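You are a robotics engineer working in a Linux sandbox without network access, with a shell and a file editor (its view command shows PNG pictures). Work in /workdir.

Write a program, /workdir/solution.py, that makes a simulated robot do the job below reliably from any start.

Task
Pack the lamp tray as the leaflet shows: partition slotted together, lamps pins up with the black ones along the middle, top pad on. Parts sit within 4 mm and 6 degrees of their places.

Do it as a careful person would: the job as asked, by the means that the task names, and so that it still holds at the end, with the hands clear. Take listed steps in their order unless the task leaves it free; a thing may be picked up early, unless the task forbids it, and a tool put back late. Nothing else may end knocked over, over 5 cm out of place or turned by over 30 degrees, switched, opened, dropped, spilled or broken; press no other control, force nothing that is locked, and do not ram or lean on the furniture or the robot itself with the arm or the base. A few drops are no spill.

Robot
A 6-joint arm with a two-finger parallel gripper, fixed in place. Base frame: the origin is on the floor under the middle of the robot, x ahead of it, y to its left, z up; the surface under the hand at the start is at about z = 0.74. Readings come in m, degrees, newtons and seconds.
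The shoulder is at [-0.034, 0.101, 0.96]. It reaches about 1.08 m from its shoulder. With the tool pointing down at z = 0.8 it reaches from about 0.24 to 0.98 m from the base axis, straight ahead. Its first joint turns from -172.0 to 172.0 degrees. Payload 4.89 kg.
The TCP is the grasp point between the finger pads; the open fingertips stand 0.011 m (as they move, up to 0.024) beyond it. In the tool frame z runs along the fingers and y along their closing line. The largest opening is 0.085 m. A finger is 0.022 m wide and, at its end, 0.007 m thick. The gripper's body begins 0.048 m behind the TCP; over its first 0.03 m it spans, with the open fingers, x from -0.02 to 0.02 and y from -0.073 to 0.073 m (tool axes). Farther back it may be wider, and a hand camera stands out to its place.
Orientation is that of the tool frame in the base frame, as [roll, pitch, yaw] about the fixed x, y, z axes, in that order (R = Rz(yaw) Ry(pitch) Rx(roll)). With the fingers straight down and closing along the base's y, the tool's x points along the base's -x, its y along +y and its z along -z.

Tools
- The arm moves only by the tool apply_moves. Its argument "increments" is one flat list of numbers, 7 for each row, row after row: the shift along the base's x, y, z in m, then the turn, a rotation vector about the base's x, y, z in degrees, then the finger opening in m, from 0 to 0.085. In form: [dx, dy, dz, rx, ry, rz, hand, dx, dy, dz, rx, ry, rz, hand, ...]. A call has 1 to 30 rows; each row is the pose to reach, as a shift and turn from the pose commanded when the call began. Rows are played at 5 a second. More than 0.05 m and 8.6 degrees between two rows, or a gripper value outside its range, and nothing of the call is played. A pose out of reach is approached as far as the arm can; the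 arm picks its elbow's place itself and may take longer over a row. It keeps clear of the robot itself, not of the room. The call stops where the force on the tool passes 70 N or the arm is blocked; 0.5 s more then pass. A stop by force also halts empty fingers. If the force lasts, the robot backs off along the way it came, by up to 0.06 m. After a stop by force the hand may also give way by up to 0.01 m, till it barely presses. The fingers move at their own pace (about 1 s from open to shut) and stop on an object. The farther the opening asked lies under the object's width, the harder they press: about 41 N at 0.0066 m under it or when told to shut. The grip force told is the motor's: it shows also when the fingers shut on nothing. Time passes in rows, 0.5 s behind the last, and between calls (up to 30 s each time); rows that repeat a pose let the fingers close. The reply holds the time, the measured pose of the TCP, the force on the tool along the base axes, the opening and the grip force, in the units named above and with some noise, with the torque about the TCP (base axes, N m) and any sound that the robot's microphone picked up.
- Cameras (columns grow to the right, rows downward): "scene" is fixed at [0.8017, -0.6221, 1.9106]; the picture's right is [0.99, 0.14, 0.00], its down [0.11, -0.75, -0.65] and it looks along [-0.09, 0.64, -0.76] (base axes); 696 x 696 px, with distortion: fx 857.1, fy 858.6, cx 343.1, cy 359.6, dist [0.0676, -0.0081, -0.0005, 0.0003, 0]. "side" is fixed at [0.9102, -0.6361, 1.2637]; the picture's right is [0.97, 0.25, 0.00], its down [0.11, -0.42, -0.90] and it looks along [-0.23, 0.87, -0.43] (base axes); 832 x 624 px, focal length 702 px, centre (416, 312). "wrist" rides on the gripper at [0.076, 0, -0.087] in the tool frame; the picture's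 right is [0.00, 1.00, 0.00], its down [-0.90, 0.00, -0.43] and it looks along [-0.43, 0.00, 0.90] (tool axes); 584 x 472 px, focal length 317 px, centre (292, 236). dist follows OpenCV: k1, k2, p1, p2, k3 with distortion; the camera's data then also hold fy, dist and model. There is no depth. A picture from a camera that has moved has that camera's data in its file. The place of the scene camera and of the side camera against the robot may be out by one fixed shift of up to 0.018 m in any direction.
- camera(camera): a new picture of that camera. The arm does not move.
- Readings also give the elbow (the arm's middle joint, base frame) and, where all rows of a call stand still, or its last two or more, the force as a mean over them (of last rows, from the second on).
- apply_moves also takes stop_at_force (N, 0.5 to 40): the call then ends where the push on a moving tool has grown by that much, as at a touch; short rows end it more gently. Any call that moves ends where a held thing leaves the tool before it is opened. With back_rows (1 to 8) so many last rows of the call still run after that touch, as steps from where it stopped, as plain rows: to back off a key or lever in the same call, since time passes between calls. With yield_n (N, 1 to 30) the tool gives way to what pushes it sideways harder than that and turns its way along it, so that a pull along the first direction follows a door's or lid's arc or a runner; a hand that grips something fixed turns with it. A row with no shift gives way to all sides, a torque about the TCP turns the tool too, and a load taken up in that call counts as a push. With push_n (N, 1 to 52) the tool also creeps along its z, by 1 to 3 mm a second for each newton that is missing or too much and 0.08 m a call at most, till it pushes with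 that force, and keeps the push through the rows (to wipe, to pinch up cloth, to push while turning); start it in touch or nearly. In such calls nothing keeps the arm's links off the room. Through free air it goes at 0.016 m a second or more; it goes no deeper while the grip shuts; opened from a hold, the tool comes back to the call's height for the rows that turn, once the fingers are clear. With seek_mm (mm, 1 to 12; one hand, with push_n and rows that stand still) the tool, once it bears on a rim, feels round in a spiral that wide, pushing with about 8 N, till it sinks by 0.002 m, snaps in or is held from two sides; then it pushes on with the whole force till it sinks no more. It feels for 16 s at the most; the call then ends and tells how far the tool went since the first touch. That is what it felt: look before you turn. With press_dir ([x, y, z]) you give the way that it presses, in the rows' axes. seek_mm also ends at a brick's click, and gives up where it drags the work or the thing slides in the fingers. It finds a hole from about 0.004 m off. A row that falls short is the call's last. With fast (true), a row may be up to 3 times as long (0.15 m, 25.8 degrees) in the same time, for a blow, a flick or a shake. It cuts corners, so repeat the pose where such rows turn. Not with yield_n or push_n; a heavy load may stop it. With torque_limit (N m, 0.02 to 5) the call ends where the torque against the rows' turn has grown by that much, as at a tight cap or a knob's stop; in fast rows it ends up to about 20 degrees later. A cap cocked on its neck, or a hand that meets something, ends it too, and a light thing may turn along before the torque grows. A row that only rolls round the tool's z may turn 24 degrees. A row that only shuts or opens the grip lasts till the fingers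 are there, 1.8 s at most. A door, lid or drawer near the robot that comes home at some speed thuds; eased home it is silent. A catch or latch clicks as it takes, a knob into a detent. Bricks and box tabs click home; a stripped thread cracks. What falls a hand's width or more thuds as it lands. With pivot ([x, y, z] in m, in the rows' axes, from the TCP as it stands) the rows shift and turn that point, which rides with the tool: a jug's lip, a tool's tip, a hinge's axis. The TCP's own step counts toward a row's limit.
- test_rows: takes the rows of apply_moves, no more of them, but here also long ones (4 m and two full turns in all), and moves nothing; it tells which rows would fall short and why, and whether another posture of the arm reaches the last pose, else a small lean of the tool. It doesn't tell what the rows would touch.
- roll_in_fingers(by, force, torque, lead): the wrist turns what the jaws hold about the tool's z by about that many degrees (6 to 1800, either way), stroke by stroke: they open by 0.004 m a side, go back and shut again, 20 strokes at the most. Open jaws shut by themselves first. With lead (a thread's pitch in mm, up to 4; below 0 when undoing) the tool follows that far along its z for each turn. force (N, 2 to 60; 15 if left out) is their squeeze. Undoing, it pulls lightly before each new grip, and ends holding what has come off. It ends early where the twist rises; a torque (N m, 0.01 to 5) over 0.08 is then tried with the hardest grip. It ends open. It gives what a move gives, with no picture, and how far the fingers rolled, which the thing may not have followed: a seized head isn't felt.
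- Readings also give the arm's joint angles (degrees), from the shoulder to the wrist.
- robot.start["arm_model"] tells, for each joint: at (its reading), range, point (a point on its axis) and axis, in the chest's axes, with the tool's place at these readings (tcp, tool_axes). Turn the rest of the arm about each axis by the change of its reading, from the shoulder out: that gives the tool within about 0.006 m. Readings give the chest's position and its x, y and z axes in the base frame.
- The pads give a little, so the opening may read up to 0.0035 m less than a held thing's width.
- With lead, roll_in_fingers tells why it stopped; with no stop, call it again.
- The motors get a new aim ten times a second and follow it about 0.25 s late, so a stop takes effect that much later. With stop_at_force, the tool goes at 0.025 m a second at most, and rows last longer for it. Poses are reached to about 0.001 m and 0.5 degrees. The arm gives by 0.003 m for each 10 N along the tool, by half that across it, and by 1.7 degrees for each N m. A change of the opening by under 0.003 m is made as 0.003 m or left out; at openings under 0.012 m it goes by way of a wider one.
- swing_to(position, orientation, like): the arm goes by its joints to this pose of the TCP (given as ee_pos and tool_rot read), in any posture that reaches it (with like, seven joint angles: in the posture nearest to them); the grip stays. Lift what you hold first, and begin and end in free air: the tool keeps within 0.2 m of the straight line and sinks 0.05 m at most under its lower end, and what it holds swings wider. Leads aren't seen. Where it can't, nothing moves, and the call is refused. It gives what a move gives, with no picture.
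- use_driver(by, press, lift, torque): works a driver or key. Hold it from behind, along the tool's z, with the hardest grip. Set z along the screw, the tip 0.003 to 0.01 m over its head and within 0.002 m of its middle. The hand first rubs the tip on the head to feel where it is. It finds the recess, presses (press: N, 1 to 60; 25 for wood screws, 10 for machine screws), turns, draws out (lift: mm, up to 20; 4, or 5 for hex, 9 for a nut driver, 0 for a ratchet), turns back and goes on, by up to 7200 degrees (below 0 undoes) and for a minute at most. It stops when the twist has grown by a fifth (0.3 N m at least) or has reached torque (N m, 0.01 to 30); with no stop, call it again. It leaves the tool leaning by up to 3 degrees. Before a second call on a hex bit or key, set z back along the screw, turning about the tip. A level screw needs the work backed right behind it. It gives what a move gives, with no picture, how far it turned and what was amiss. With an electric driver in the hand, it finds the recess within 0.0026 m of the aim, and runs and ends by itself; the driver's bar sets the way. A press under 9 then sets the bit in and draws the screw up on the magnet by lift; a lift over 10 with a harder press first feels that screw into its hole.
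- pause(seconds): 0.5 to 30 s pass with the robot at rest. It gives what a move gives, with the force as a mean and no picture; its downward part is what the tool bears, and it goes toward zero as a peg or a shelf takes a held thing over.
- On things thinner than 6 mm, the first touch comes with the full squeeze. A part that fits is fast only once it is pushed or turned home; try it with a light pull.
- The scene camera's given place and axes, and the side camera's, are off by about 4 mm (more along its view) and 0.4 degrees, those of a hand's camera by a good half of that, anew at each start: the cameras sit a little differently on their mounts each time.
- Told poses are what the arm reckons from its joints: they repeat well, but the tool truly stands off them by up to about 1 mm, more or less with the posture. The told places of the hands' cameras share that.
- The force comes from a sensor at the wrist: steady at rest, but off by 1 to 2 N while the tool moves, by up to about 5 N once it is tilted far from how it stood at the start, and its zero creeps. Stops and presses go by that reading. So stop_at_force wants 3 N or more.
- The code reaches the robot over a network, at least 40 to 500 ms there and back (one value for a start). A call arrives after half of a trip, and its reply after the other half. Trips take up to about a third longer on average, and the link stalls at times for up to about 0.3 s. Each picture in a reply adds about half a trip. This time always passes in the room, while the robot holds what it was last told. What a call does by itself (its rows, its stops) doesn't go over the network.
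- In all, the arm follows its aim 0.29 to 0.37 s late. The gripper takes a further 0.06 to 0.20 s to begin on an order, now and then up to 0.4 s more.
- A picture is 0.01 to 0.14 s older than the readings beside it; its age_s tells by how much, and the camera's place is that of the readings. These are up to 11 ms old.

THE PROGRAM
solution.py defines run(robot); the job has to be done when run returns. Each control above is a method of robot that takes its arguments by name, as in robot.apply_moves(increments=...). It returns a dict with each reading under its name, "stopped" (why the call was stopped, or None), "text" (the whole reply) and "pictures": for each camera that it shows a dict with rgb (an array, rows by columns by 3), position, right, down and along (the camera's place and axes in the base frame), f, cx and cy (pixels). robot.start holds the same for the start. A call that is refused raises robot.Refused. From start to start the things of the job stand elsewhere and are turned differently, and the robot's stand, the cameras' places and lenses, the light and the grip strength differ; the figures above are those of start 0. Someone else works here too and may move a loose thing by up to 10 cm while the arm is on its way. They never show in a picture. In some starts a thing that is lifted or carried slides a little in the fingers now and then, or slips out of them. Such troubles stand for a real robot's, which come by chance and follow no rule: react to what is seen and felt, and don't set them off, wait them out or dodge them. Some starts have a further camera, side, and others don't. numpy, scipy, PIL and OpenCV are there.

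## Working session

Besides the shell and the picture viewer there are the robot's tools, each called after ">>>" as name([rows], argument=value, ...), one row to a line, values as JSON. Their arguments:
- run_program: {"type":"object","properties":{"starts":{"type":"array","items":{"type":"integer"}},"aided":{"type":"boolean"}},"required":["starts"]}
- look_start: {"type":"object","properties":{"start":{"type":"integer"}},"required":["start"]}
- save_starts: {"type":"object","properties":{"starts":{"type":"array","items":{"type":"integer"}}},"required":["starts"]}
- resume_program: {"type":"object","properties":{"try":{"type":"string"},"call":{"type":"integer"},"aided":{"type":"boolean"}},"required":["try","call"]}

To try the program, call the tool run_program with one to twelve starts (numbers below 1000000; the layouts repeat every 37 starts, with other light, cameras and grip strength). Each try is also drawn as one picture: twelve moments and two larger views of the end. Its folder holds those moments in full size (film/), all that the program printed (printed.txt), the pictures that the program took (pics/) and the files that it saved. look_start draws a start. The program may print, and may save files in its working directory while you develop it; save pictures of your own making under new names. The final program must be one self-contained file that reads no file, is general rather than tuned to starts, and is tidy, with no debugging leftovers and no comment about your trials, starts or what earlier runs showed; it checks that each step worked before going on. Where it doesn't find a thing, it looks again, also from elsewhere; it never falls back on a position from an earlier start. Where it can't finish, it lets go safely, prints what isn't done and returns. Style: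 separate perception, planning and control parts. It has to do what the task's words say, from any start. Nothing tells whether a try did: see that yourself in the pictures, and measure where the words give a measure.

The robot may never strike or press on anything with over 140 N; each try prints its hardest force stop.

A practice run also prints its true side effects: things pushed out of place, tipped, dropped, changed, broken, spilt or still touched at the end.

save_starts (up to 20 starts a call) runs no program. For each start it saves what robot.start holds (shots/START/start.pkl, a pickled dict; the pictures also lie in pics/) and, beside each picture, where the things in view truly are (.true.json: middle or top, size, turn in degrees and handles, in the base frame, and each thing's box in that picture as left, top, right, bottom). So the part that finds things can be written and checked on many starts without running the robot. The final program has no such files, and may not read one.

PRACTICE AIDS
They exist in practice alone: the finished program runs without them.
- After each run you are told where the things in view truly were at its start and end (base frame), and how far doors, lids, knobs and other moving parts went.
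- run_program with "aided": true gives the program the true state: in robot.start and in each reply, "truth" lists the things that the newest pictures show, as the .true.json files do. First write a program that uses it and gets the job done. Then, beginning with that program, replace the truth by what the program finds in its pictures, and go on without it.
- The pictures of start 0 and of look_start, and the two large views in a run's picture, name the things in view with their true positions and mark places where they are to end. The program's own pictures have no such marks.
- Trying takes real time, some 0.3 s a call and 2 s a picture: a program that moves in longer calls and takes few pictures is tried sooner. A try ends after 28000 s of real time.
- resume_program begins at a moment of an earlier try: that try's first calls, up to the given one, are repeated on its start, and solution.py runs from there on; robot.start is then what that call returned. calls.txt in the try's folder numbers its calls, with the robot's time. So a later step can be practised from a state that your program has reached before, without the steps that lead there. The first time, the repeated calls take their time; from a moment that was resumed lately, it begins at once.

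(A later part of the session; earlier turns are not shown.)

```bash
cd /workdir && sed -n 1060,1560p solution.py
```

```text
    """The fit of a part in any attitude near a place on the bench, or None if nothing shows."""
    evidence = [Evidence(view, shape, things) for view in views]
    if isinstance(shape, Strip):
        seeds = [*seeds, *(pose for view in views[-2:]
                           for pose in spot_standing_strips(view, shape, centre, radius))]

    def best_of(guesses):
        fits = [fit_shape(views, shape.contour, pose, ANY_WAY, (6, 4, 3, 2, 2), things,
                          sigmas=(0.003, 3.0)) for pose in guesses]
        frames = np.array([fit.pose for fit in fits])
        scores = np.mean([each.score(shape.skin, frames) for each in evidence], axis=0)
        return max(zip(fits, scores), key=lambda pair: pair[0].support ** 3 * pair[1])

    fit, score = best_of([*search_poses(evidence, shape, centre, radius), *seeds])
    if score > 0.002 and isinstance(shape, Strip):
        fit, score = best_of(fit.pose @ shift(x) for x in np.linspace(-0.07, 0.07, 15))
        fit, score = best_of([fit.pose, fit.pose @ shift(z=shape.HEIGHT) @ turn(X * 180)])
    return fit if score > 0.002 else None


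# ======================================================================================
# Planning
# ======================================================================================

FINGERS_DOWN = np.diag([-1.0, 1.0, -1.0, 1.0])
LIFT, HOVER = 0.09, 0.065  # heights to carry a part at and to aim it from
DRAG = 0.035  # how far a hemmed-in part is dragged at a time
FINE = 0.005  # spacing of the gripper's points where gaps are narrow
DESCENT = ((0.0, 0.0), (0.015, 0.0), (0.03, 0.004), (0.06, 0.01))  # over a grip: height, spare room


@dataclass(frozen=True, eq=False)
class Slot:
    """A part's place in the tray's frame, whose y points away from the robot."""

    shape: Shape
    pose: np.ndarray

    def holds(self, pose):
        """Whether a pose in the tray's frame is well within the tolerance, either way round."""
        error = inverse(self.pose) @ pose
        return (np.linalg.norm(error[:2, 3]) < 0.003 and error[2, 3] < 0.002
                and lean_of(error) < 2.0 and abs(wrap(yaw_of(error), 180)) < 3.5)

    def engages(self, pose):
        """Whether a strip at a pose in the tray's frame has entered this slot."""
        error = inverse(self.pose) @ pose
        return (np.all(np.abs(origin(error)) < (0.005, 0.002, 0.017)) and lean_of(error) < 9.0
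                and abs(wrap(yaw_of(error), 180)) < 1.5)


@functools.lru_cache
def packing_order():
    """The leaflet's steps: long strips, short strips, three rows of lamps, pad."""
    floor = TRAY.FLOOR
    slots = [Slot(LONG_STRIP, shift(0, side * PITCH / 2, floor)) for side in (1, -1)]
    slots += [Slot(SHORT_STRIP, upright((x, 0, floor), 90)) for x in (0, -PITCH, PITCH)]
    for y, colour in zip(CELL_ROWS[::-1], ("white", "black", "white")):
        slots += [Slot(LAMPS[colour], shift(x, y, floor)) for x in CELL_COLUMNS]
    return slots + [Slot(PAD, shift(z=floor + Strip.HEIGHT))]


class Bench:
    """Where everything was last seen."""

    def __init__(self, height):
        self.height = height
        self.tray = self.rack = self.leaflet = None
        self.loose, self.packed = [], []

    @property
    def racked(self):
        """The strips that belong in the rack still, with their sideways offsets in it."""
        return RACK_ORDER[:max(0, len(RACK_ORDER) - len(self.packed))]

    def contents(self):
        return [Thing(slot.shape, self.tray.pose @ slot.pose) for slot in self.packed]

    def things(self, but=None):
        everything = [self.tray, self.rack, self.leaflet] + self.contents() + self.loose
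        return [thing for thing in everything if thing is not None and thing is not but]

    def of_shape(self, shape):
        return [thing for thing in self.loose if thing.shape is shape]

    def vacant(self, shape):
        """The empty slots that a part of this kind fits into."""
        return [slot for slot in packing_order()
                if type(slot.shape) is type(shape) and slot not in self.packed]

    def in_place(self, part, slot):
        return part is not None and slot.holds(inverse(self.tray.pose) @ part.pose)

    def move_tray(self, pose):
        """Record a new pose of the tray, the same way round as before."""
        if self.tray is not None and abs(wrap(yaw_of(pose) - yaw_of(self.tray.pose))) > 90:
            pose = pose @ turn(Z * 180)
        self.tray = Thing(TRAY, pose)

    def forget(self, part):
        self.loose = [thing for thing in self.loose if thing is not part]

    def forget_lamps(self, pose, radius):
        self.loose = [thing for thing in self.loose
                      if not isinstance(thing.shape, Lamp) or distance(thing.pose, pose) > radius]

    def taken(self, point):
        """Whether the tray, the rack or the leaflet stands on a point of the bench."""
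        fixtures = [thing for thing in (self.rack, self.leaflet) if thing is not None]
        in_tray = np.all(np.abs(place(inverse(self.tray.pose), point)[:2]) < TRAY.OUTER)
        return in_tray or clearance(np.array([point + 0.004 * Z]), 0.0, fixtures) < 0


def hand_pose(position, heading, tilt=0.0):
    """The tool with its camera looking along a heading and its fingers tilted that way."""
    return upright(position, heading) @ turn(-tilt * Y) @ FINGERS_DOWN


def raised(pose, height):
    return shift(z=height) @ pose


@functools.lru_cache
def gripper_points(opening, spacing):
    return np.vstack([fill(solid, spacing) for solid in gripper_solids(opening)])


def clearance(points, radii, things):
    """The least gap between some balls and the boxes of some things."""
    least = 0.1
    for thing in things:
        local = place(inverse(thing.pose), points)
        for low, high in thing.shape.boxes:
            outside = np.maximum(low - local, local - high)
            gaps = np.linalg.norm(np.maximum(outside, 0), axis=1) + np.minimum(outside.max(1), 0)
            least = min(least, (gaps - radii).min())
    return least


@dataclass
class Posture:
    swing: float  # of the first joint
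    roll: float  # of the last joint
    stretch: float  # from the shoulder to the wrist
    joints: np.ndarray  # places of the wrist's three joints


class Arm:
    """The arm's postures in closed form, with its sizes read from the arm model."""

    ROLL_LIMIT, LEAST_STRETCH, STRETCH_SPARE = 168.0, 0.16, 0.006
    JOINT_RADIUS, COLUMN_RADIUS = 0.06, 0.14
    # the camera and the gripper's body as balls in the tool frame: centre and radius
    BODY = np.array([(0.076, 0.0, -0.095, 0.033), (0.045, 0.0, -0.11, 0.025),
                     (0.0, 0.0, -0.11, 0.045), (0.0, 0.0, -0.15, 0.045), (0.0, 0.0, -0.19, 0.045)])

    def __init__(self, start):
        model, chest = start["arm_model"], np.array(start["chest position"])
        self.base, shoulder, _, elbow, wrist, knuckle, _ = chest + model["point"]
        across, forward, down = (np.array(model["axis"][k]) for k in (1, 5, 6))
        tcp = chest + model["tcp"]
        self.hand = (tcp - knuckle) @ down
        centre = tcp - self.hand * down
        self.offset = (centre - self.base) @ across
        self.link = abs((centre - wrist) @ forward)
        self.length = sum(np.linalg.norm(np.cross(end - begin, across))
                          for begin, end in ((shoulder, elbow), (elbow, wrist)))

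    def outward(self, position):
        return unit((position - self.base) * (1, 1, 0))

    def stations(self, height):
        """Points that cover the bench within reach, the middle ones first."""
        grid = itertools.product((20, 42, -2, -24, 62), (0.65, 0.47, 0.3, 0.83, 1.0))
        return [place(upright((*self.base[:2], height), swing), radius * X)
                for swing, radius in grid]

    def posture(self, tool):
        back, down = -tool[:3, 0], tool[:3, 2]
        centre = origin(tool) - self.hand * down
        radius = max(np.linalg.norm((centre - self.base)[:2]), self.offset)
        swing = bearing(centre - self.base) - np.degrees(np.arcsin(self.offset / radius))
        across = turn(Z * swing)[:3, 1]
        forward = unit(np.cross(down, across))
        knuckle = centre - self.link * forward
        wrist = knuckle - self.offset * across
        roll = np.degrees(np.arctan2(np.cross(forward, back) @ down, forward @ back))
        return Posture(swing, roll, np.linalg.norm(wrist - self.base),
                       np.array([centre, knuckle, wrist]))

    def reaches(self, tool):
        posture = self.posture(tool)
        return (self.LEAST_STRETCH < posture.stretch < self.length - self.STRETCH_SPARE
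                and abs(posture.roll) < self.ROLL_LIMIT)

    def drawn_in(self, tool):
        """The pose itself, or the nearest one toward the base that the arm can stretch to."""
        while self.posture(tool).stretch > self.length - self.STRETCH_SPARE:
            tool = shift(*(-0.002 * self.outward(origin(tool)))) @ tool
        return tool

    def clearance(self, tool, opening, things, floor, cargo=None, spacing=0.02):
        """The least gap of the hand, the wrist and what is carried to things and to the bench."""
        points = gripper_points(opening, spacing)
        if cargo is not None:
            points = np.vstack([points, place(cargo.pose, cargo.shape.hull)])
        radii = np.r_[np.zeros(len(points)), self.BODY[:, 3], [self.JOINT_RADIUS] * 3]
        points = np.vstack([place(tool, np.vstack([points, self.BODY[:, :3]])),
                            self.posture(tool).joints])
        above_bench = (points[:, 2] - 1.5 * radii).min() - floor
        off_column = (np.linalg.norm((points - self.base)[:-2, :2], axis=1) - radii[:-2]).min()
        return min(clearance(points, radii, things), above_bench, off_column - self.COLUMN_RADIUS)

    def _split(self, tool):
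        """Position, swing from the vertical, and heading as the last joint's range has it."""
        down = tool[:3, 2]
        swing = unit(np.cross(down, Z)) * np.degrees(np.arccos(np.clip(-down[2], -1, 1)))
        posture = self.posture(tool)
        rough = posture.swing - posture.roll
        heading = rough + wrap(bearing(-(turn(-swing) @ tool)[:3, 0]) - rough)
        return np.r_[origin(tool), swing, heading]

    def path(self, stops, step=0.04, step_angle=7.5):
        """Rows through some poses, easing in and out, within the arm's reach and range."""
        keys = np.array([self._split(tool) for tool in stops])
        legs = np.diff(keys, axis=0)
        rows = np.maximum(np.linalg.norm(legs[:, :3], axis=1) / step,
                          (np.linalg.norm(legs[:, 3:6], axis=1) + np.abs(legs[:, 6])) / step_angle)
        marks = np.r_[0, np.cumsum(rows + 1e-6)]
        pace = np.r_[0.4, np.ones(int(marks[-1])), 0.7, 0.3]
        stations = np.cumsum(pace) / pace.sum() * marks[-1]
        return [self.drawn_in(shift(*key[:3]) @ turn(key[3:6]) @ hand_pose((0, 0, 0), key[6]))
                for key in interpolate(stations, marks, keys)]

    def route(self, start, goal, opening, bench, cargo=None):
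        """A path that keeps off everything, by a higher and nearer way if need be."""
        things = bench.things()

        def gap(tool):
            return self.clearance(tool, opening, things, bench.height, cargo)

        wanted = min(0.012, gap(start) - 0.002, gap(goal) - 0.002)
        routes = []
        for rise, retreat in ((0, 0), (0.03, 0), (0.05, 0.06), (0.1, 0.12)):
            detours = [shift(*(rise * Z - retreat * self.outward(origin(end)))) @ end
                       for end in (start, goal)]
            rows = self.path([start, *detours, goal])
            routes.append((min(map(gap, rows)), rows))
            if routes[-1][0] >= wanted:
                break
        return max(routes, key=lambda route: route[0])[1]

    def viewpoint(self, target, heading, span, slant, opening, bench, tilt=0.0):
        """A free pose whose camera sees the target from span away, slant off the fingers' line."""
        sight = place(turn(-Y * slant), span * Z)
        stand_off = shift(*-(origin(NOMINAL_MOUNT) + sight))
        things = bench.things()
        options = itertools.product(range(-180, 180, 15), range(0, 46, 5), (0, 0.03, 0.06, 0.12))
        for veer, lean, rise in sorted(options, key=lambda o: abs(o[0]) / 3 + o[1] + 300 * o[2]):
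            tool = raised(hand_pose(target, heading + veer, tilt + lean) @ stand_off, rise)
            if self.reaches(tool) and self.clearance(tool, opening, things, bench.height) > 0.01:
                return tool
        return self.drawn_in(hand_pose(target + 0.25 * Z, bearing(self.outward(target))))


@dataclass(frozen=True)
class Hold:
    """How a kind of part is handled."""

    height: float  # of the fingertips on the part
    width: float  # of the part between them
    approach: float  # opening to come down with
    release: float  # opening to leave with
    shut: float = 0.0  # opening asked for to hold it
    tolerance: float = 0.001  # of the aim above the slot
    snug: float = 0.0  # the last stretch into the slot, which may need a push
    slack: float = 0.0  # how far short it may land, having slid in the fingers
    tries: int = 1  # to lower it before it is put back and taken anew
    headings: tuple = (0, 180)  # of the hand about the part's z
    slides: tuple = (0.0,)  # of the grip away from the part's middle
    leans: tuple = (0,)  # of the hand toward one of its fingers
    margin: float = 0.0005  # least gap between the hand and other things
    sink: float = 0.0  # how much deeper the fingertips feel for what the part lies on


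HOLDS = {
    Strip: Hold(height=0.015, width=0.003, approach=0.018, release=0.014,
                tolerance=0.0004, snug=0.031, slack=0.023),
    Lamp: Hold(height=0.0365, width=0.0218, approach=0.034, release=0.029,
               tolerance=0.0007, slack=0.026, headings=tuple(range(0, 360, 15))),
    Pad: Hold(height=0.016, width=0.005, approach=0.03, release=0.013,
              tolerance=0.0005, slack=0.005, tries=3, headings=(90, 270),
              slides=(0.0, -0.02, 0.02), leans=tuple(range(-32, 33, 4))),
    FlatStrip: Hold(height=0.0006, width=0.0342, approach=0.043, release=0.043, shut=0.031,
                    slides=(0.0, -0.02, 0.02, -0.04, 0.04, -0.06, 0.06),
                    margin=-0.0015, sink=0.0025),
    Rim: Hold(height=0.016, width=0.049, approach=0.06, release=0.06, shut=0.045),
}
AIM_OFFSETS = 0.001 * np.array([0 * X, 0 * X, 0 * X, X, -X, Y, -Y])
TILTS = range(-36, 37, 4)
# grips on a fallen strip: tilt, slide and lean
SCOOPS = tuple(itertools.product(range(-24, 25, 12), (0.0, -0.045, 0.045, -0.06, 0.06),
                                 range(-42, 43, 6)))


def hold_of(shape):
    return HOLDS[type(shape)]


def fingertip_drop(tilt):
    """How far the lower corner of a tilted fingertip is below its middle."""
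    return FINGER_WIDTH / 2 * abs(sine(tilt))


def grip_on(shape, heading, tilt, slide=0.0, lean=0.0):
    """The tool's pose in a part's frame, with the fingertips' lower corner at the hold's height."""
    hold = hold_of(shape)
    tip = shift(slide, 0, hold.height + fingertip_drop(tilt))
    hand = hand_pose((0, 0, 0), 0, tilt) @ shift(z=-finger_reach(hold.width))
    if isinstance(shape, Strip):
        return turn(Z * heading) @ turn(X * lean) @ tip @ hand
    return turn(Z * heading) @ tip @ turn(X * lean) @ hand


def between_fingers(tool):
    """The steepest way up that leaves what is between the fingers untouched."""
    return unit(Z - tool[2, 1] * tool[:3, 1])


def either_way(pose):
    return pose, pose @ turn(Z * 180)


@dataclass
class Transfer:
    """The tool's pose in the part's frame as it takes the part and as it carries it.

    The two differ where only a leaning hand gets at the part, which then swings into line.
    The seat is the part's goal in the tray's frame.
    """

    take: np.ndarray
    grip: np.ndarray
    seat: np.ndarray
    opening: float

    def above(self, part, height):
        """The tool on its way down to a part, with the part between the fingers."""
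        way = between_fingers(part.pose @ (self.grip if part.shape is PAD else self.take))
        return shift(*height * way) @ part.pose @ self.take


def workable(arm, tool, headroom):
    return tool[2, 2] < -0.45 and arm.reaches(tool) and arm.reaches(raised(tool, headroom))


def plan_transfer(arm, bench, part, seats, tool, grips=None):
    """The most upright grip that takes a part from its place to one of some seats, or None."""
    shape, hold = part.shape, hold_of(part.shape)
    others, roll_now = bench.things(but=part), arm.posture(tool).roll

    def cost(transfer):
        pick, put = part.pose @ transfer.take, bench.tray.pose @ transfer.seat @ transfer.grip
        if not (workable(arm, pick, 0.04) and workable(arm, put, HOVER)):
            return np.inf
        stops = [(transfer.above(part, up), transfer.opening, spare) for up, spare in DESCENT]
        gap = 0.003
        for stop, opening, spare in [*stops, (put, hold.release, 0.0)]:
            gap = min(gap, arm.clearance(stop, opening, others, bench.height, spacing=FINE) - spare)
            if gap < hold.margin:
                return np.inf
        first, second = arm.posture(pick).roll, arm.posture(put).roll
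        return abs(first - roll_now) + abs(second - first) + abs(second) - 100000 * gap

    def awkwardness(grip):
        tilt, slide, lean = grip
        return np.hypot(tilt, 1.5 * lean) + 400 * abs(slide) + (6 if lean else 0)

    grips = grips or itertools.product(TILTS, hold.slides, hold.leans)
    for tilt, slide, lean in sorted(grips, key=awkwardness):
        sway = 1.7 * shape.HEIGHT * abs(sine(lean)) if isinstance(shape, Strip) else 0.0
        transfers = [Transfer(grip_on(shape, heading, tilt, slide, lean),
                              grip_on(shape, heading, tilt, slide),
                              seat, round(hold.approach + sway, 3))
                     for heading, seat in itertools.product(hold.headings, seats)]
        costs = [cost(transfer) for transfer in transfers]
        if np.isfinite(min(costs)):
            return transfers[int(np.argmin(costs))]
    return None


def plan_righting(arm, bench, strip, home, tool):
    """The next move that brings a fallen strip onto its edge at home: (part, transfer) or None.

    Where no finger gets under it, it is first taken by its edges and laid across a tray corner.
    """
    homes = either_way(inverse(bench.tray.pose) @ home)

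    def scoop(fallen):
        return plan_transfer(arm, bench, fallen, homes, tool, SCOOPS)

    transfer = scoop(strip)
    if transfer is not None:
        return strip, transfer
    frame = FlatStrip.frame(strip.pose)
    flat = Thing(FlatStrip(strip.shape), strip.pose @ frame)
    length, width = TRAY.OUTER
    spots = [upright((x * length, y * width, TRAY.HEIGHT), bearing((x, y)) + 90) @ shift(y=0.03)
             for x, y in itertools.product((1, -1), repeat=2)]
    spots.sort(key=lambda spot: distance(bench.tray.pose @ spot, strip.pose))
    for seat in itertools.chain(*map(either_way, spots)):
        propped = Thing(strip.shape, bench.tray.pose @ seat @ inverse(frame))
        if distance(propped.pose, strip.pose) > 0.01 and scoop(propped):
            transfer = plan_transfer(arm, bench, flat, [seat], tool)
            if transfer is not None:
                return flat, transfer
    return None


def plan_rescue(arm, bench, lamp, places, strays=()):
    """A grip on a lamp in any attitude and one of some places to stand it up at, or None.

    A lamp that was lying is set down still slanting, so that the hand stays off the bench; it
    drops onto its lens when it is let go. One that only the widest tilts get at falls over again,
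    but then lies in the open.
    """
    shape, things = lamp.shape, [*bench.things(but=lamp), *strays]
    opening, steepest = hold_of(shape).approach, 52

    def grip_for(heading, tilt, depth):
        return grip_on(shape, heading, tilt, slide=depth * sine(tilt))

    def awkwardness(option):
        _, tilt, depth = option
        lean = 180 - lean_of(lamp.pose @ grip_for(*option))
        return max(lean, 0.3 * abs(tilt)) - 2000 * depth + 100 * (abs(tilt) > 90)

    def gap(tool):
        if not workable(arm, tool, 0.04):
            return -1.0
        return arm.clearance(tool, opening, things, bench.height, spacing=FINE)

    headings = bearing(-lamp.pose[2, :3]) + np.array(hold_of(shape).headings)
    tilts, depths = range(-120, 121, 8), (0.005, 0.0025)
    options = sorted(itertools.product(headings, tilts, depths), key=awkwardness)
    gaps = {option: gap(lamp.pose @ grip_for(*option)) for option in options}
    for option in sorted(options, key=lambda option: -min(gaps[option], 0.0005)):
        if gaps[option] < -0.003:
            break
        (heading, tilt, _), grip = option, grip_for(*option)
        slant = tilt - np.clip(tilt, -steepest, steepest)
        stance = raised(turn(Y * slant), shape.RADIUS * abs(sine(slant))) @ turn(-Z * heading)
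        for spot, veer in itertools.product(places, (0, 35, -35, 70, -70, 105, -105, 140, -140)):
            ahead = bearing(arm.outward(origin(spot))) + 180 * (tilt < 0)
            seat = upright(origin(spot), ahead + veer) @ stance
            if gap(seat @ grip) > 0.01:
                return Transfer(grip, grip, inverse(bench.tray.pose) @ seat, opening)
    return None


def plan_lift_by_rim(arm, bench, lamp, places, tool):
    """A move that takes a stray lamp by its rim into the open: (part, transfer) or None."""
    heading = bearing(lamp.pose[:3, 2])
    rim = Thing(Rim(), upright(place(lamp.pose, 0.004 * Z) - Lamp.RADIUS * Z, heading))
    seats = [inverse(bench.tray.pose) @ upright(origin(spot), heading) for spot in places[:4]]
    transfer = plan_transfer(arm, bench, rim, seats, tool) if seats else None
    return transfer and (rim, transfer)


def plan_making_room(arm, bench, stray, places):
    """The standing lamp that is nearest to a stray one's neck and a move for it, or None."""
    neck = stray.pose @ shift(z=0.045)
    places = [spot for spot in places if distance(spot, neck) > 0.12]
    lamps = [thing for thing in bench.loose
             if isinstance(thing.shape, Lamp) and distance(thing.pose, neck) < 0.1]
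    for lamp in sorted(lamps, key=lambda lamp: distance(lamp.pose, neck)):
        transfer = plan_rescue(arm, bench, lamp, places, [stray])
        if transfer is not None:
            return lamp, transfer
    return None


def fingertips_on(point, heading, tilt):
    """The tool with its fingers shut and their lower corner at the height of a point."""
    tip = raised(hand_pose(point, heading, tilt), fingertip_drop(tilt))
    return tip @ shift(z=-finger_reach(0.0))


def plan_presses(arm, bench, strip, slot):
    """Poses of the shut fingers on both ends of a strip once it is home, the higher end first."""
    seat, uphill = bench.tray.pose @ slot.pose, strip.pose[:3, 0] * strip.pose[2, 0]
    half = strip.shape.length / 2 - 0.025
    ends = place(seat, [(side * half, 0, Strip.HEIGHT) for side in (1, -1)])
    presses = []
    for end in sorted(ends, key=lambda end: -end @ uphill):
        tools = (fingertips_on(end, bearing(arm.outward(end)), tilt) for tilt in TILTS if tilt >= 0)
        presses += itertools.islice((tool for tool in tools if workable(arm, tool, HOVER)), 1)
    return presses


def plan_drag(arm, bench, part):
```

```bash
cd /workdir && sed -n 1560,1980p solution.py
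```

```text
def plan_drag(arm, bench, part):
    """A pose of the shut fingers on a hemmed-in part and a way to drag it clear, or None."""
    things, hull = bench.things(but=part), place(part.pose, part.shape.hull)
    middle = place(part.pose, Strip.HEIGHT / 2 * Z) + 0.002 * Z

    def room(way):
        gaps = [clearance(hull + share * way, 0.0, things) for share in (0.1, 0.3, 0.6, 1)]
        return np.minimum(gaps, 0.03).sum() - 0.05 * arm.outward(middle) @ way

    def free(tool):
        return (workable(arm, tool, HOVER)
                and arm.clearance(tool, 0.0, things, bench.height, spacing=FINE) > 0.001)

    ways = sorted(ring((0, 0, 0), DRAG, 16), key=room, reverse=True)[:4]
    veers = sorted(range(-180, 180, 15), key=abs)
    for way, tilt, veer in itertools.product(ways, range(0, 37, 6), veers):
        tool = fingertips_on(middle, bearing(arm.outward(middle)) + veer, tilt)
        if free(tool) and free(shift(*way) @ tool):
            return tool, way
    return None


# ======================================================================================
# Control
# ======================================================================================

class Slipped(Exception):
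    """What was carried has left the fingers."""

    def __init__(self, pose):
        super().__init__("a part slipped out of the fingers")
        self.pose = pose


class Hand:
    """Moves the tool and the fingers, and takes the pictures."""

    ROWS_PER_CALL = 20
    GUARD_FORCE = 6.0

    def __init__(self, robot):
        self.robot, self.reading = robot, robot.start
        self.arm = Arm(robot.start)
        self.mount = NOMINAL_MOUNT
        self.opening = FULL_OPENING
        self.cargo, self.stopped = None, False

    @property
    def tool(self):
        rotation = Rotation.from_euler("xyz", self.reading["tool_rot"], degrees=True)
        return shift(*self.reading["ee_pos"]) @ turn(rotation.as_rotvec(degrees=True))

    @property
    def width(self):
        return float(np.clip(self.reading["width"], 0, FULL_OPENING))

    def look(self):
        picture = self.robot.camera(camera="wrist")["pictures"]["wrist"]
        tool = told_camera_pose(picture) @ inverse(NOMINAL_MOUNT)
        tool[:3, 3] = self.reading["ee_pos"]
        return View(picture, tool @ self.mount, tool, self.width)

    def overlook(self, camera):
        picture = self.robot.camera(camera=camera)["pictures"][camera]
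        return View(picture, told_camera_pose(picture))

    def wait(self, seconds):
        self.reading = self.robot.pause(seconds=seconds)

    def play(self, path, **guards):
        """Go through poses, one a row; False if the arm was stopped or fell short."""
        for first in range(0, len(path), self.ROWS_PER_CALL):
            tool, stretch = self.tool, path[first:first + self.ROWS_PER_CALL]
            rows = [[*(origin(pose) - origin(tool)), *rotation_between(tool, pose), self.opening]
                    for pose in stretch]
            self.reading = self.robot.apply_moves(increments=np.ravel(rows).tolist(), **guards)
            self.stopped = bool(self.reading["stopped"])
            if self.cargo is not None:
                self._check_cargo([tool, *stretch])
            if self.stopped or not same_pose(self.tool, stretch[-1], 0.008, 1.0):
                return False
        return True

    def _check_cargo(self, trail):
        """A loss shows only when the fingers have closed, about two rows after it happened."""
        hold = hold_of(self.cargo.shape)
        if self.stopped:
            self.wait(0.5)
        if self.width < 0.4 * hold.width + 0.6 * hold.shut:
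            reached = int(np.argmin([distance(pose, self.tool) for pose in trail]))
            pose, self.cargo = trail[max(0, reached - 2)] @ self.cargo.pose, None
            raise Slipped(pose)

    def holds_firmly(self):
        """False if the part has slid so far that the fingers have only its tips."""
        return self.width > hold_of(self.cargo.shape).width - 0.002

    def travel(self, goal, bench, opening=None):
        """Go to a pose above the things on the bench; False if the arm did not get there."""
        self.opening = self.opening if opening is None else opening
        for _ in range(3):
            rows = self.arm.route(self.tool, goal, round(self.width, 2), bench, self.cargo)
            self.play(rows + rows[-1:])
            arrived = distance(self.tool, rows[-1]) < 0.004
            if arrived or self.stopped:
                break
        return arrived

    def slide(self, goal, step=0.015, **guards):
        """Go straight to a pose that is near."""
        return self.play(self.arm.path([self.tool, goal], step, 200 * step), **guards)

    def feel_to(self, goal, step=0.003, force=GUARD_FORCE):
        """Go slowly to a pose, stopping at a touch; returns how far short the tool ended."""
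        self.slide(goal, step, stop_at_force=force)
        return distance(self.tool, goal)

    def settle(self, goal, tolerance=0.0004, via=()):
        """Reach a pose closely: the joints stick, so each try comes in slowly from aside."""
        aside = goal @ nudge([0.002, 0.002, -0.003, 0.4, 0.4, 0.8])
        for _ in range(4):
            self.play(self.arm.path([self.tool, *via, aside], 0.015, 4.0)
                      + self.arm.path([aside, goal], 0.0015, 0.4))
            via = ()
            miss = np.linalg.norm((origin(self.tool) - origin(goal))[:2])
            if miss < tolerance and np.linalg.norm(rotation_between(self.tool, goal)) < 0.5:
                break

    def drag(self, way):
        """Go sideways while pressing down on what is under the fingertips."""
        self.slide(shift(*way) @ self.tool, 0.003, push_n=self.GUARD_FORCE, press_dir=[0, 0, -1])

    def set_fingers(self, opening):
        self.opening = opening
        self.play([self.tool])

    def let_go(self):
        opening, self.cargo = hold_of(self.cargo.shape).release, None
        self.set_fingers(opening)

    def rise(self, height, step=0.015):
        return self.slide(self.arm.drawn_in(raised(self.tool, height)), step)

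    def withdraw(self):
        """Rise out of whatever is around the fingers, slowly at first."""
        way = Z if self.cargo else between_fingers(self.tool)
        self.slide(self.arm.drawn_in(shift(*0.03 * way) @ self.tool), 0.007)
        self.rise(LIFT - 0.03)


# ======================================================================================
# The job
# ======================================================================================

BENCH_HEIGHT = 0.74
WORK_CENTRE, WORK_RADIUS = (0.7, 0.15), 0.65  # the stretch of bench in front of the arm
# veer and tilt of the hand, and how far ahead and aside of the tray's middle it looks
CALIBRATION_VIEWS = ((-100, 0, 0, 0), (-50, 25, 0, 0), (0, 0, -0.03, -0.11), (0, 0, -0.03, 0.11),
                     (50, 25, 0, 0), (100, 0, 0, 0))
# rounds of looks at a stray part: the camera's distance and its veers
STRAY_VIEWS = ((0.31, (-100, 0, 100)), (0.22, (140, 30, -70)), (0.24, (-140, -30, 70)))
STRAY_SUPPORT = {Strip: 0.8, Lamp: 0.55, Pad: 0.7}


class Unfinished(Exception):
    """The job cannot be taken further."""


class Scout:
    """Takes the cameras to the things and keeps the record of the bench up to date."""

    def __init__(self, hand, bench):
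        self.hand, self.arm, self.bench = hand, hand.arm, bench
        self.home, self.scene_offset = hand.tool, np.eye(4)
        self.veers = itertools.cycle((0, 25, -25))

    def view_of(self, target, span, slant=15.0, heading=None, tilt=0.0, opening=None):
        """Take the hand camera to a span from a target, and take a picture."""
        hand = self.hand
        if heading is None:
            heading = bearing(self.arm.outward(target))
        if opening is None:
            opening = hand.opening
        pose = self.arm.viewpoint(target, heading, span, slant, opening, self.bench, tilt)
        hand.travel(pose, self.bench, opening)
        return hand.look()

    def overview(self):
        """The scene camera's picture, with the arm out of its way, and the area to scan in it."""
        if distance(self.hand.tool, self.home) > 0.01:
            self.hand.travel(self.home, self.bench)
        view = self.hand.overlook("scene")
        view.pose = self.scene_offset @ view.pose
        return view, self.bench.height, WORK_CENTRE, WORK_RADIUS

    def sweep(self, hints):
        """Pictures from high up, with their areas: of hinted poses, then of the whole bench."""
        height, veer = self.bench.height, next(self.veers)
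        for spot in [*map(origin, hints), *self.arm.stations(height)]:
            radius = np.linalg.norm((spot - self.arm.base)[:2])
            spot = np.r_[spot[:2], height] - max(0.0, radius - 1.0) * self.arm.outward(spot)
            heading = bearing(self.arm.outward(spot)) + veer
            view = self.view_of(spot, 0.34, 10.0, heading, 25 * (radius > 0.9), 0.06)
            yield view, height, spot, 0.4

    # ---- the tray -----------------------------------------------------------------------

    def survey(self):
        """Find the leaflet and the tray, and calibrate the cameras on the tray."""
        bench = self.bench
        scene = self.overview()
        self.note_leaflet(scene)
        hints = poses(scan_tray(*scene))
        for _ in range(3):
            if self.search_tray(hints) and self.calibrate():
                break
        else:
            raise Unfinished("the tray was not found")
        scene = self.overview()
        seen = fit_shape([scene[0]], TRAY, bench.tray.pose, (0, 1), (14, 9, 5, 3))
        if seen.good(0.4, 0.001):
            self.scene_offset = shift(*(origin(bench.tray.pose) - origin(seen.pose)))
            scene[0].pose = self.scene_offset @ scene[0].pose
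            self.note_leaflet(scene)

    def note_leaflet(self, scene):
        for pose in poses(scan_leaflets(*scene))[:1]:
            self.bench.leaflet = Thing(LEAFLET, pose @ LEAFLET.LEAN)

    def search_tray(self, hints):
        bench = self.bench
        for area in self.sweep(hints):
            fit = locate_tray(*area, bench.packed, [bench.tray.pose] if bench.tray else [])
            if fit.good(0.7 if bench.packed else 0.55, 0.003):
                bench.move_tray(upright((*fit.pose[:2, 3], bench.height), yaw_of(fit.pose)))
                return True
        return False

    def calibrate(self):
        """Measure the hand camera's mount and the tray together; False if they do not fit."""
        bench = self.bench
        target = origin(bench.tray.pose) + TRAY.HEIGHT * Z
        ahead = bearing(self.arm.outward(target))
        views = [self.view_of(target + place(turn(Z * (ahead + veer)), (forward, aside, 0)),
                              0.22, 12.0, ahead + veer, tilt, 0.06)
                 for veer, tilt, forward, aside in CALIBRATION_VIEWS]
        mount, tray, support = calibrate(views, bench.tray.pose, NOMINAL_MOUNT)
        if support < 0.5:
            return False
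        if tray[:3, 1] @ self.arm.outward(origin(tray)) < 0:
            tray = tray @ turn(Z * 180)
        self.hand.mount, bench.tray.pose, bench.height = mount, tray, tray[2, 3]
        return True

    def refresh_tray(self, view):
        """Refit the tray in a picture; False if it is not seen where it was."""
        bench, cargo = self.bench, self.hand.cargo
        held = [Thing(cargo.shape, view.tool @ cargo.pose)] if cargo else []
        fit = refit_tray(view, bench.tray.pose, bench.contents() + held)
        found = fit.support > (0.6 if same_pose(fit.pose, bench.tray.pose, 0.003, 2.0) else 0.85)
        if found:
            bench.tray.pose = fit.pose
        return found

    def find_tray(self):
        """Look for the tray where it was, then everywhere."""
        bench, last = self.bench, self.bench.tray.pose
        hints = [last]
        for _ in range(3):
            if self.search_tray(hints):
                if self.refresh_tray(self.view_of(origin(bench.tray.pose), 0.27, 8.0)):
                    return
            bench.tray.pose = last
            hints = poses(scan_tray(*self.overview()))
        raise Unfinished("the tray was not found again")

    # ---- loose parts --------------------------------------------------------------------

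    def find(self, shape):
        """A loose part of this shape, closely measured, or None."""
        finder = {Strip: self.find_strip, Lamp: self.find_lamp, Pad: self.find_pad}
        return finder[type(shape)](shape)

    def note_rack(self, view, pose):
        """Record the rack if the strips that should still be in it are seen at a pose."""
        bench = self.bench
        strips, supports = check_rack(view, pose, bench.racked)
        if min(supports) < 0.5:
            return False
        bench.rack = Thing(RACK, pose)
        bench.loose = [thing for thing in bench.loose if not isinstance(thing.shape, Strip)]
        bench.loose += strips
        return True

    def search_rack(self):
        bench = self.bench
        scene = self.overview()
        hints = spot_racks(*scene, [bench.tray.pose] + poses(scan_pad(*scene))[:1], bench.racked)
        for area in self.sweep(hints[:2]):
            likely = [pose for pose in spot_racks(*area, [bench.tray.pose], bench.racked)[:6]
                      if np.mean(check_rack(area[0], pose, bench.racked)[1]) > 0.45]
            for middle in map(origin, likely[:1]):
                view = self.view_of(middle, 0.3, 10.0, opening=0.08)
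                if any(self.note_rack(view, pose) for pose in
                       spot_racks(view, bench.height, middle, 0.1, [], bench.racked)[:3]):
                    return True
        return False

    def find_strip(self, strip):
        """The outermost strip in the rack, measured from above its near end."""
        bench = self.bench
        if bench.rack is None and not self.search_rack():
            return None
        rack = bench.rack.pose
        guess = rack @ shift(0, bench.racked[-1][1], RACK.FLOOR)
        ahead = bearing(self.arm.outward(origin(guess)))
        heading = ahead + wrap(yaw_of(guess) - ahead, 180)
        near_end = origin(guess) - turn(Z * heading)[:3, 0] * strip.length / 2 + strip.HEIGHT * Z
        for span, veer in ((0.17, 0), (0.2, 15), (0.2, -15)):
            view = self.view_of(near_end, span, 0.0, heading + veer, opening=0.04)
            hits = scan_strips(view, bench.racked, bench.height + RACK.FLOOR, origin(rack), 0.015,
                               yaw_of(rack) + np.arange(-4, 5))
            if any(self.note_rack(view, pose @ shift(z=-RACK.FLOOR)) for pose in poses(hits)[:1]):
                part = bench.of_shape(strip)[-1]
                fit = fit_strip(view, strip, part.pose, bench.things(but=part))
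                if fit.good(0.6):
                    part.pose = fit.pose
                    return part
        bench.rack = None
        return None

    def note_lamps(self, view, height, centre, radius):
        bench = self.bench
        for lamp in LAMPS.values():
            for pose in spot_lamps(view, lamp, height, centre, radius, [bench.tray]):
                if not bench.taken(origin(pose)):
                    bench.forget_lamps(pose, 0.04)
                    bench.loose.append(Thing(lamp, pose))

    def forget_lying_lamps(self, views):
        """Seen lens on, a lying lamp passes for a standing one; from several sides it does not."""
        bench = self.bench
        for lamp in [thing for thing in bench.loose if isinstance(thing.shape, Lamp)]:
            fit = fit_shape(views, lamp.shape, lamp.pose, (0, 1), (4, 3, 2), bench.things(but=lamp))
            if 0 < fit.support < 0.47:
                bench.forget(lamp)

    def search_lamps(self, lamp):
        view, *area = self.overview()
        hints = [pose for pose, score in scan_lamps(view, lamp.colour, *area)
                 if score > 0.6 and not self.bench.taken(origin(pose))]
        for area in self.sweep(hints[:4]):
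            self.note_lamps(*area)
            if self.bench.of_shape(lamp):
                return True
        return False

    def find_lamp(self, lamp):
        """The standing lamp of a colour that is nearest to the tray, with the line of its pins."""
        bench = self.bench
        if not bench.of_shape(lamp) and not self.search_lamps(lamp):
            return None
        guess = min((thing.pose for thing in bench.of_shape(lamp)),
                    key=lambda pose: distance(pose, bench.tray.pose))
        ahead = bearing(self.arm.outward(origin(guess)))
        best, clearest = None, FAINT
        for slant, veer in ((17.0, 0), (25.0, 0), (20.0, 60), (20.0, -60)):
            view = self.view_of(origin(guess) + lamp.HEIGHT * Z, 0.15, slant, ahead + veer,
                                opening=hold_of(lamp).approach)
            bench.forget_lamps(guess, 0.03)
            self.note_lamps(view, bench.height, origin(guess), 0.2)
            near = [thing for thing in bench.of_shape(lamp) if distance(thing.pose, guess) < 0.03]
            if not near and slant > 17.0:
                return None
            for part in near:
                pins, strength = find_pins(view, lamp, part.pose)
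                if strength > clearest:
                    best, clearest = upright(origin(part.pose), yaw_of(pins)), strength
            if clearest > CLEAR:
                break
        if best is None:
            return None
        bench.forget_lamps(best, 0.04)
        bench.loose.append(Thing(lamp, best))
        return bench.loose[-1]

    def note_pad(self, view, *area):
        for pose in poses(scan_pad(view, *area)):
            fit = fit_shape([view], PAD, pose)
            if fit.good(0.6):
                self.bench.loose.append(Thing(PAD, fit.pose))
                return True
        return False

    def find_pad(self, pad):
        bench = self.bench
        if not bench.of_shape(pad):
            hints = poses(scan_pad(*self.overview()))
            if not any(self.note_pad(*area) for area in self.sweep(hints)):
                return None
        guess = bench.of_shape(pad)[0]
        view = self.view_of(origin(guess.pose), 0.25, 15.0, opening=0.05)
        bench.forget(guess)
        found = self.note_pad(view, bench.height, origin(guess.pose), 0.15)
        return bench.of_shape(pad)[0] if found else None

    def refresh_held_pad(self, view):
        cargo = self.hand.cargo
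        fits = [fit_shape([view], PAD, view.tool @ cargo.pose, ANY_WAY, reaches, frame=view.tool)
                for reaches in ((3, 2, 2), (16, 12, 8, 5, 3, 2))]
        fit = max(fits, key=lambda fit: fit.support)
        if fit.good(0.7):
            cargo.pose = inverse(view.tool) @ fit.pose

    def still_there(self, part):
        """A last look from above a part, which also refines its place."""
        free = (0, 1) if isinstance(part.shape, Lamp) else ON_BENCH
        fit = fit_shape([self.hand.look()], part.shape, part.pose, free, (5, 3, 2),
                        self.bench.things(but=part), (0.002, 1.0))
        return fit.support > 0.4 and distance(fit.pose, part.pose) < 0.003
```

```bash
cd /workdir && sed -n 1980,2390p solution.py
```

```text
    def find_stray(self, shape, spot, radius):
        """A part that is near a spot in any attitude, or None, and the pictures that were taken.

        Lamps that stand on the bench are not strays: they are noted as loose parts.
        """
        bench, views = self.bench, []
        ahead = bearing(self.arm.outward(spot))
        for span, veers in STRAY_VIEWS:
            floor = np.r_[spot[:2], bench.height]
            for veer in veers:
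                views.append(self.view_of(floor + 0.03 * Z, span, 22.0, ahead + veer, 8.0, 0.08))
                if np.linalg.norm(floor - origin(bench.tray.pose)) < 0.2:
                    self.refresh_tray(views[-1])
                self.note_lamps(views[-1], bench.height, floor, 0.25)
            self.forget_lying_lamps(views)
            seeds = [bench.tray.pose @ slot.pose for slot in bench.vacant(shape)]
            seeds = [seed for seed in seeds if np.linalg.norm(origin(seed) - floor) < 1.5 * radius]
            fit = locate_stray(views, shape, bench.things(), floor, radius, seeds)
            if fit is None or fit.support < 0.4 * STRAY_SUPPORT[type(shape)]:
                break
            if len(views) > len(veers) and fit.good(STRAY_SUPPORT[type(shape)], 0.001):
                return Thing(shape, fit.pose), views
            spot, radius = place(fit.pose, shape.HEIGHT / 2 * Z), 0.06
        return None, views

    def free_places(self, views, spot):
        """Places on the bench for a lamp to stand at, the nearest first."""
        bench = self.bench
        places = [pose for view in views for pose in spot_free_places(view, bench.height, spot, 0.3)
                  if clearance(np.array([origin(pose)]), 0.05, bench.things()) > 0
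                  and 0.35 < np.linalg.norm((origin(pose) - self.arm.base)[:2]) < 0.8]
        return sorted(places, key=lambda pose: np.linalg.norm(origin(pose) - spot))[:40]

    # ---- packed parts -------------------------------------------------------------------

    def slot_views(self, slot):
        """Pictures of a slot from several sides."""
        def seat():
            return self.bench.tray.pose @ slot.pose

        ahead = bearing(self.arm.outward(origin(seat())))
        if isinstance(slot.shape, Strip):
            for veer in (0, 30, -30):
                across = ahead + wrap(yaw_of(seat()) + 90 - ahead, 180)
                top = origin(seat()) + Strip.HEIGHT * Z
                yield self.view_of(top, 0.19, 33.0, across + veer, opening=0.08)
        elif isinstance(slot.shape, Lamp):
            heading = bearing(-self.hand.tool[:3, 0])
            for veer in (heading - ahead, 0, 60, -60):
                yield self.view_of(origin(seat()) + Lamp.HEIGHT * Z, 0.165, 20.0, ahead + veer)
        else:
            for veer in (0, 45, -45):
                yield self.view_of(origin(seat()), 0.22, 15.0, ahead + veer, opening=0.06)

    def sight(self, view, slot):
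        """The part in a slot as one picture shows it, and how clearly it does."""
        shape, seat = slot.shape, self.bench.tray.pose @ slot.pose
        if isinstance(shape, Strip):
            pose, strength = find_top_edge(view, shape, seat)
        elif isinstance(shape, Lamp):
            pose, strength = find_pins(view, shape, seat, 0.004)
        else:
            fit = fit_packed_pad(view, seat, self.bench.things())
            pose, strength = fit.pose, fit.support * fit.good(0.7)
        return Thing(shape, pose), strength

    def confirms(self, slot, part, strength):
        """Pins are faint against a white lamp, but do not show in their very place by chance."""
        least = FAINT if isinstance(slot.shape, Lamp) else CLEAR
        return strength > least and self.bench.in_place(part, slot)

    def look_into(self, slot):
        """The part that is in a slot, or None; one that seems out of place is looked at again."""
        sightings = [(None, 0.0)]
        for view in self.slot_views(slot):
            if not self.refresh_tray(view) and slot.shape is not PAD:
                self.find_tray()
                continue
            part, strength = self.sight(view, slot)
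            if self.confirms(slot, part, strength):
                return part
            sightings.append((part, strength))
        part, strength = max(sightings, key=lambda sighting: sighting[1])
        return part if strength > CLEAR and not isinstance(slot.shape, Strip) else None

    def doubtful_lamps(self):
        """The slots of packed lamps that a picture from above each pair does not confirm."""
        bench, doubtful = self.bench, []
        slots = [slot for slot in packing_order() if isinstance(slot.shape, Lamp)]
        for pair in zip(slots[::2], slots[1::2]):
            pins = [place(bench.tray.pose @ slot.pose, Lamp.HEIGHT * Z) for slot in pair]
            view = self.view_of(np.mean(pins, axis=0), 0.165, 15.0, opening=0.06)
            seen = self.refresh_tray(view)
            doubtful += [slot for slot in pair
                         if not (seen and self.confirms(slot, *self.sight(view, slot)))]
        return doubtful


class Job:
    """Packs one part after the other, and tries again where a step did not work."""

    ATTEMPTS = 12

    def __init__(self, robot):
        self.hand, self.bench = Hand(robot), Bench(BENCH_HEIGHT)
        self.arm = self.hand.arm
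        self.scout = Scout(self.hand, self.bench)

    # ---- single movements ---------------------------------------------------------------

    def approach(self, part, transfer):
        """Go above a part; False if the hand did not get there or the part is no longer there."""
        bench, above = self.bench, self.arm.drawn_in(transfer.above(part, 0.06))
        there = self.hand.travel(above, bench, transfer.opening)
        if there and part in bench.loose:
            there = self.scout.still_there(part)
        bench.forget(part)
        return there

    def pick(self, part, transfer):
        """Grip a part from above it and lift it; False if it is not held well."""
        hand, hold = self.hand, hold_of(part.shape)
        hand.settle(transfer.above(part, 0.03), 0.001)
        if hand.feel_to(transfer.above(part, -hold.sink), 0.005) < 0.003 + hold.sink:
            hand.set_fingers(hold.shut)
            if hold.width - 0.002 < hand.width < hold.approach - 0.005:
                in_hand = inverse(transfer.grip) @ transfer.take @ inverse(hand.tool) @ part.pose
                hand.cargo = Thing(part.shape, shift(y=-in_hand[1, 3]) @ in_hand)
            else:
                hand.set_fingers(transfer.opening)
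        hand.withdraw()
        return hand.cargo is not None and hand.holds_firmly()

    def set_down(self, pose):
        """Put what is held down outside the tray, feeling for the surface; returns where.

        A strip that lands askew is let drop between the fingers, which then set it upright.
        """
        hand, cargo = self.hand, self.hand.cargo
        goal = max((way @ inverse(cargo.pose) for way in either_way(pose)), key=self.arm.reaches)
        if hand.travel(self.arm.drawn_in(raised(goal, LIFT)), self.bench):
            hand.settle(self.arm.drawn_in(raised(goal, 0.045)))
        else:
            goal = raised(hand.tool, goal[2, 3] - hand.tool[2, 3])
            pose = goal @ cargo.pose
        goal = self.arm.drawn_in(raised(goal, -0.001))
        short = hand.feel_to(goal)
        hand.let_go()
        if isinstance(cargo.shape, Strip) and short > 0.005:
            hand.feel_to(goal)
            hand.set_fingers(0.0)
            hand.set_fingers(hold_of(cargo.shape).release)
        hand.withdraw()
        return pose

    def seated_tool(self, transfer):
        return self.bench.tray.pose @ transfer.seat @ inverse(self.hand.cargo.pose)

    def take_aim(self, transfer):
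        """From above the slot, look at where the tray stands; False if it is not there."""
        hand = self.hand
        back = shift(0.045 if isinstance(hand.cargo.shape, Strip) else 0.0)
        return any(hand.travel(raised(self.seated_tool(transfer), height) @ back, self.bench)
                   and self.scout.refresh_tray(hand.look()) for height in (LIFT, LIFT + 0.06))

    def take_aim_with_pad(self, transfer):
        """Look at how the pad is held, and at what it leaves in sight of the tray."""
        hand = self.hand
        if not hand.travel(raised(self.seated_tool(transfer), LIFT), self.bench):
            return False
        self.scout.refresh_held_pad(hand.look())
        hand.settle(raised(self.seated_tool(transfer), HOVER))
        hand.feel_to(raised(self.seated_tool(transfer), 0.012))
        view = hand.look()
        self.scout.refresh_held_pad(view)
        self.scout.refresh_tray(view)
        hand.slide(raised(self.seated_tool(transfer), HOVER))
        return True

    def lower(self, transfer, offset):
        """Lower the part into its slot; True if it went all the way."""
        hand, hold = self.hand, hold_of(self.hand.cargo.shape)
        seat = self.bench.tray.pose @ transfer.seat
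        goal = shift(*seat[:3, :3] @ offset) @ self.seated_tool(transfer)
        if not hand.travel(raised(goal, LIFT), self.bench):
            return False
        hand.settle(raised(goal, HOVER), hold.tolerance)
        short = hand.feel_to(goal)
        if 0.007 < short < hold.snug:
            short = hand.feel_to(goal, force=15.0)
        if short < hold.slack:
            return True
        hand.slide(raised(goal, LIFT))
        return False

    def put(self, transfer, offsets):
        """Put what is held into its slot and let go; False if it is still held."""
        shape = self.hand.cargo.shape
        take_aim = self.take_aim_with_pad if shape is PAD else self.take_aim
        for _ in range(hold_of(shape).tries):
            if not take_aim(transfer):
                break
            if self.lower(transfer, next(offsets)):
                self.hand.let_go()
                self.hand.withdraw()
                return True
        return False

    # ---- moving a part and following it up ------------------------------------------------

    def move(self, part, slot, home, offsets):
        """Take a part to its slot, or else to its home on the bench.

        Returns where it was left, or None if someone had moved it.
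        """
        hand, blocked = self.hand, False
        transfer = plan_transfer(self.arm, self.bench, part, either_way(slot.pose), hand.tool)
        if transfer is None and isinstance(part.shape, Strip):
            return self.right_strip(part, home)
        if transfer is None:
            return self.drag_clear(part)
        if not self.approach(part, transfer):
            return None
        try:
            try:
                if self.pick(part, transfer):
                    blocked = not self.put(transfer, offsets)
                    if not blocked:
                        return self.bench.tray.pose @ slot.pose
                elif hand.cargo is None:
                    return part.pose
            finally:
                if hand.cargo is not None:
                    home = self.set_down(home)
        except Slipped as slip:
            home = slip.pose
        if blocked:
            self.clear_way(slot, Thing(part.shape, home))
        return home

    def clear_way(self, slot, part):
        """Look for what has kept a part, which is back on the bench, from its slot."""
        self.bench.loose.append(part)
        self.scout.find_tray()
        if slot.shape is PAD:
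            self.check_lamps()
        elif isinstance(slot.shape, Lamp):
            for lamp in LAMPS.values():
                self.recover(lamp, origin(self.bench.tray.pose @ slot.pose))
        self.bench.forget(part)

    def relay(self, part, transfer):
        """Move a stray part to where it is easier to grip; returns where it was left."""
        try:
            if self.approach(part, transfer):
                self.pick(part, transfer)
            if self.hand.cargo is None:
                return part.pose
            return self.set_down(self.bench.tray.pose @ transfer.seat)
        except Slipped as slip:
            return slip.pose

    def drag_clear(self, part):
        """Drag a part that no grip gets at into the open; returns about where it was left."""
        hand = self.hand
        plan = None if part.shape is PAD else plan_drag(self.arm, self.bench, part)
        if plan is None:
            raise Unfinished("a %s cannot be gripped where it lies" % part.shape.name)
        tool, way = plan
        self.bench.forget(part)
        if hand.travel(raised(tool, HOVER), self.bench, 0.0):
            hand.feel_to(raised(tool, -0.002))
            hand.drag(way)
            hand.withdraw()
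        return shift(*way) @ part.pose

    def right_strip(self, part, home):
        """Take the next step to stand a fallen strip in the rack again."""
        plan = plan_righting(self.arm, self.bench, part, home, self.hand.tool)
        if plan is None:
            return self.drag_clear(part)
        return self.relay(*plan)

    def press_home(self, strip, slot):
        """Press a strip that has stuck in its slots down with the fingertips."""
        hand = self.hand
        for goal in plan_presses(self.arm, self.bench, strip, slot):
            if hand.travel(raised(goal, HOVER), self.bench, 0.0):
                hand.feel_to(goal, force=20.0)
                hand.rise(HOVER)

    def stand_up(self, lamp, views):
        """Stand a stray lamp on the bench, or first give the fingers room at its neck.

        Returns where the stray lamp was left.
        """
        bench, places = self.bench, self.scout.free_places(views, origin(lamp.pose))
        transfer = plan_rescue(self.arm, bench, lamp, places)
        if transfer is not None:
            return self.relay(lamp, transfer)
        plan = plan_lift_by_rim(self.arm, bench, lamp, places, self.hand.tool)
        if plan is not None:
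            return self.relay(*plan)
        plan = plan_making_room(self.arm, bench, lamp, places)
        if plan is None:
            return self.drag_clear(lamp)
        self.relay(*plan)
        return lamp.pose

    def recover(self, shape, spot, radius=0.14):
        """A strip or the pad gone astray near a spot, or None; lamps are stood up instead."""
        for _ in range(self.ATTEMPTS // 3):
            stray, views = self.scout.find_stray(shape, spot, radius)
            if stray is None or not isinstance(shape, Lamp):
                return stray
            spot = origin(self.stand_up(stray, views))
        return None

    def follow_up(self, slot, left_at):
        """The part for a slot as it lies now, given where it left the fingers, or None."""
        seat = self.bench.tray.pose @ slot.pose
        near = np.linalg.norm((origin(left_at) - origin(seat))[:2]) < 0.05
        part = near and self.scout.look_into(slot) or self.recover(slot.shape, origin(left_at))
        if isinstance(slot.shape, Strip):
            part = part or self.search(slot.shape)
            stuck = slot.engages(inverse(self.bench.tray.pose) @ part.pose)
            if stuck and not self.bench.in_place(part, slot):
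                self.press_home(part, slot)
                part = self.scout.look_into(slot) or self.recover(slot.shape, origin(seat))
        return part

    def search(self, shape):
        """Look all over the bench for a part in any attitude."""
        tray = origin(self.bench.tray.pose)
        stations = self.arm.stations(self.bench.height)
        for spot in [tray, *sorted(stations, key=lambda spot: np.linalg.norm(spot - tray))]:
            part = self.recover(shape, spot, 0.16)
            if part is not None or isinstance(shape, Lamp) and self.bench.of_shape(shape):
                return part
        raise Unfinished("a %s was not found" % shape.name)

    # ---- the steps of the leaflet -----------------------------------------------------------

    def locate(self, shape):
        """The next part of a shape: looked for twice as it should stand, then in any attitude."""
        return self.scout.find(shape) or self.scout.find(shape) or self.search(shape)

    def pack(self, slot, part=None):
        """Bring a part into a slot, until a picture shows that it is in place."""
        bench, offsets, home = self.bench, itertools.cycle(AIM_OFFSETS), None
        for _ in range(self.ATTEMPTS):
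            if part is None:
                part = self.locate(slot.shape)
                home = part.pose if part in bench.loose else home
            if part is not None:
                left_at = self.move(part, slot, part.pose if home is None else home, offsets)
                part = None if left_at is None else self.follow_up(slot, left_at)
            if bench.in_place(part, slot):
                bench.packed.append(slot)
                return
        raise Unfinished("a %s could not be put into its place" % slot.shape.name)

    def check_lamps(self):
        """Look at all the lamps again, and pack anew those that have been disturbed."""
        for slot in self.scout.doubtful_lamps():
            self.bench.packed.remove(slot)
            part = self.follow_up(slot, self.bench.tray.pose @ slot.pose)
            if self.bench.in_place(part, slot):
                self.bench.packed.append(slot)
            else:
                self.pack(slot, part)

    def run(self):
        self.scout.survey()
        for slot in packing_order():
            if slot.shape is PAD:
                self.check_lamps()
            self.pack(slot)

    def leave(self):
        """Let go of what is still held and take the hand clear of the work."""
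        hand = self.hand
        if hand.cargo is not None:
            with contextlib.suppress(Slipped):
                drop = (hand.tool @ hand.cargo.pose)[2, 3] - self.bench.height
                hand.feel_to(raised(hand.tool, -drop))
                hand.let_go()
            hand.withdraw()
        hand.travel(self.scout.home, self.bench)


def run(robot):
    """Do the job; where it cannot be finished, say what is left."""
    job = Job(robot)
    try:
        job.run()
        print("The tray is packed.")
    except (Unfinished, robot.Refused) as reason:
        left = [slot.shape.name for slot in packing_order() if slot not in job.bench.packed]
        print("Stopped: %s. Not packed: %s." % (reason, ", ".join(left)))
    try:
        job.leave()
    except robot.Refused as reason:
        print("The hand is not back at its start: %s." % reason)
```

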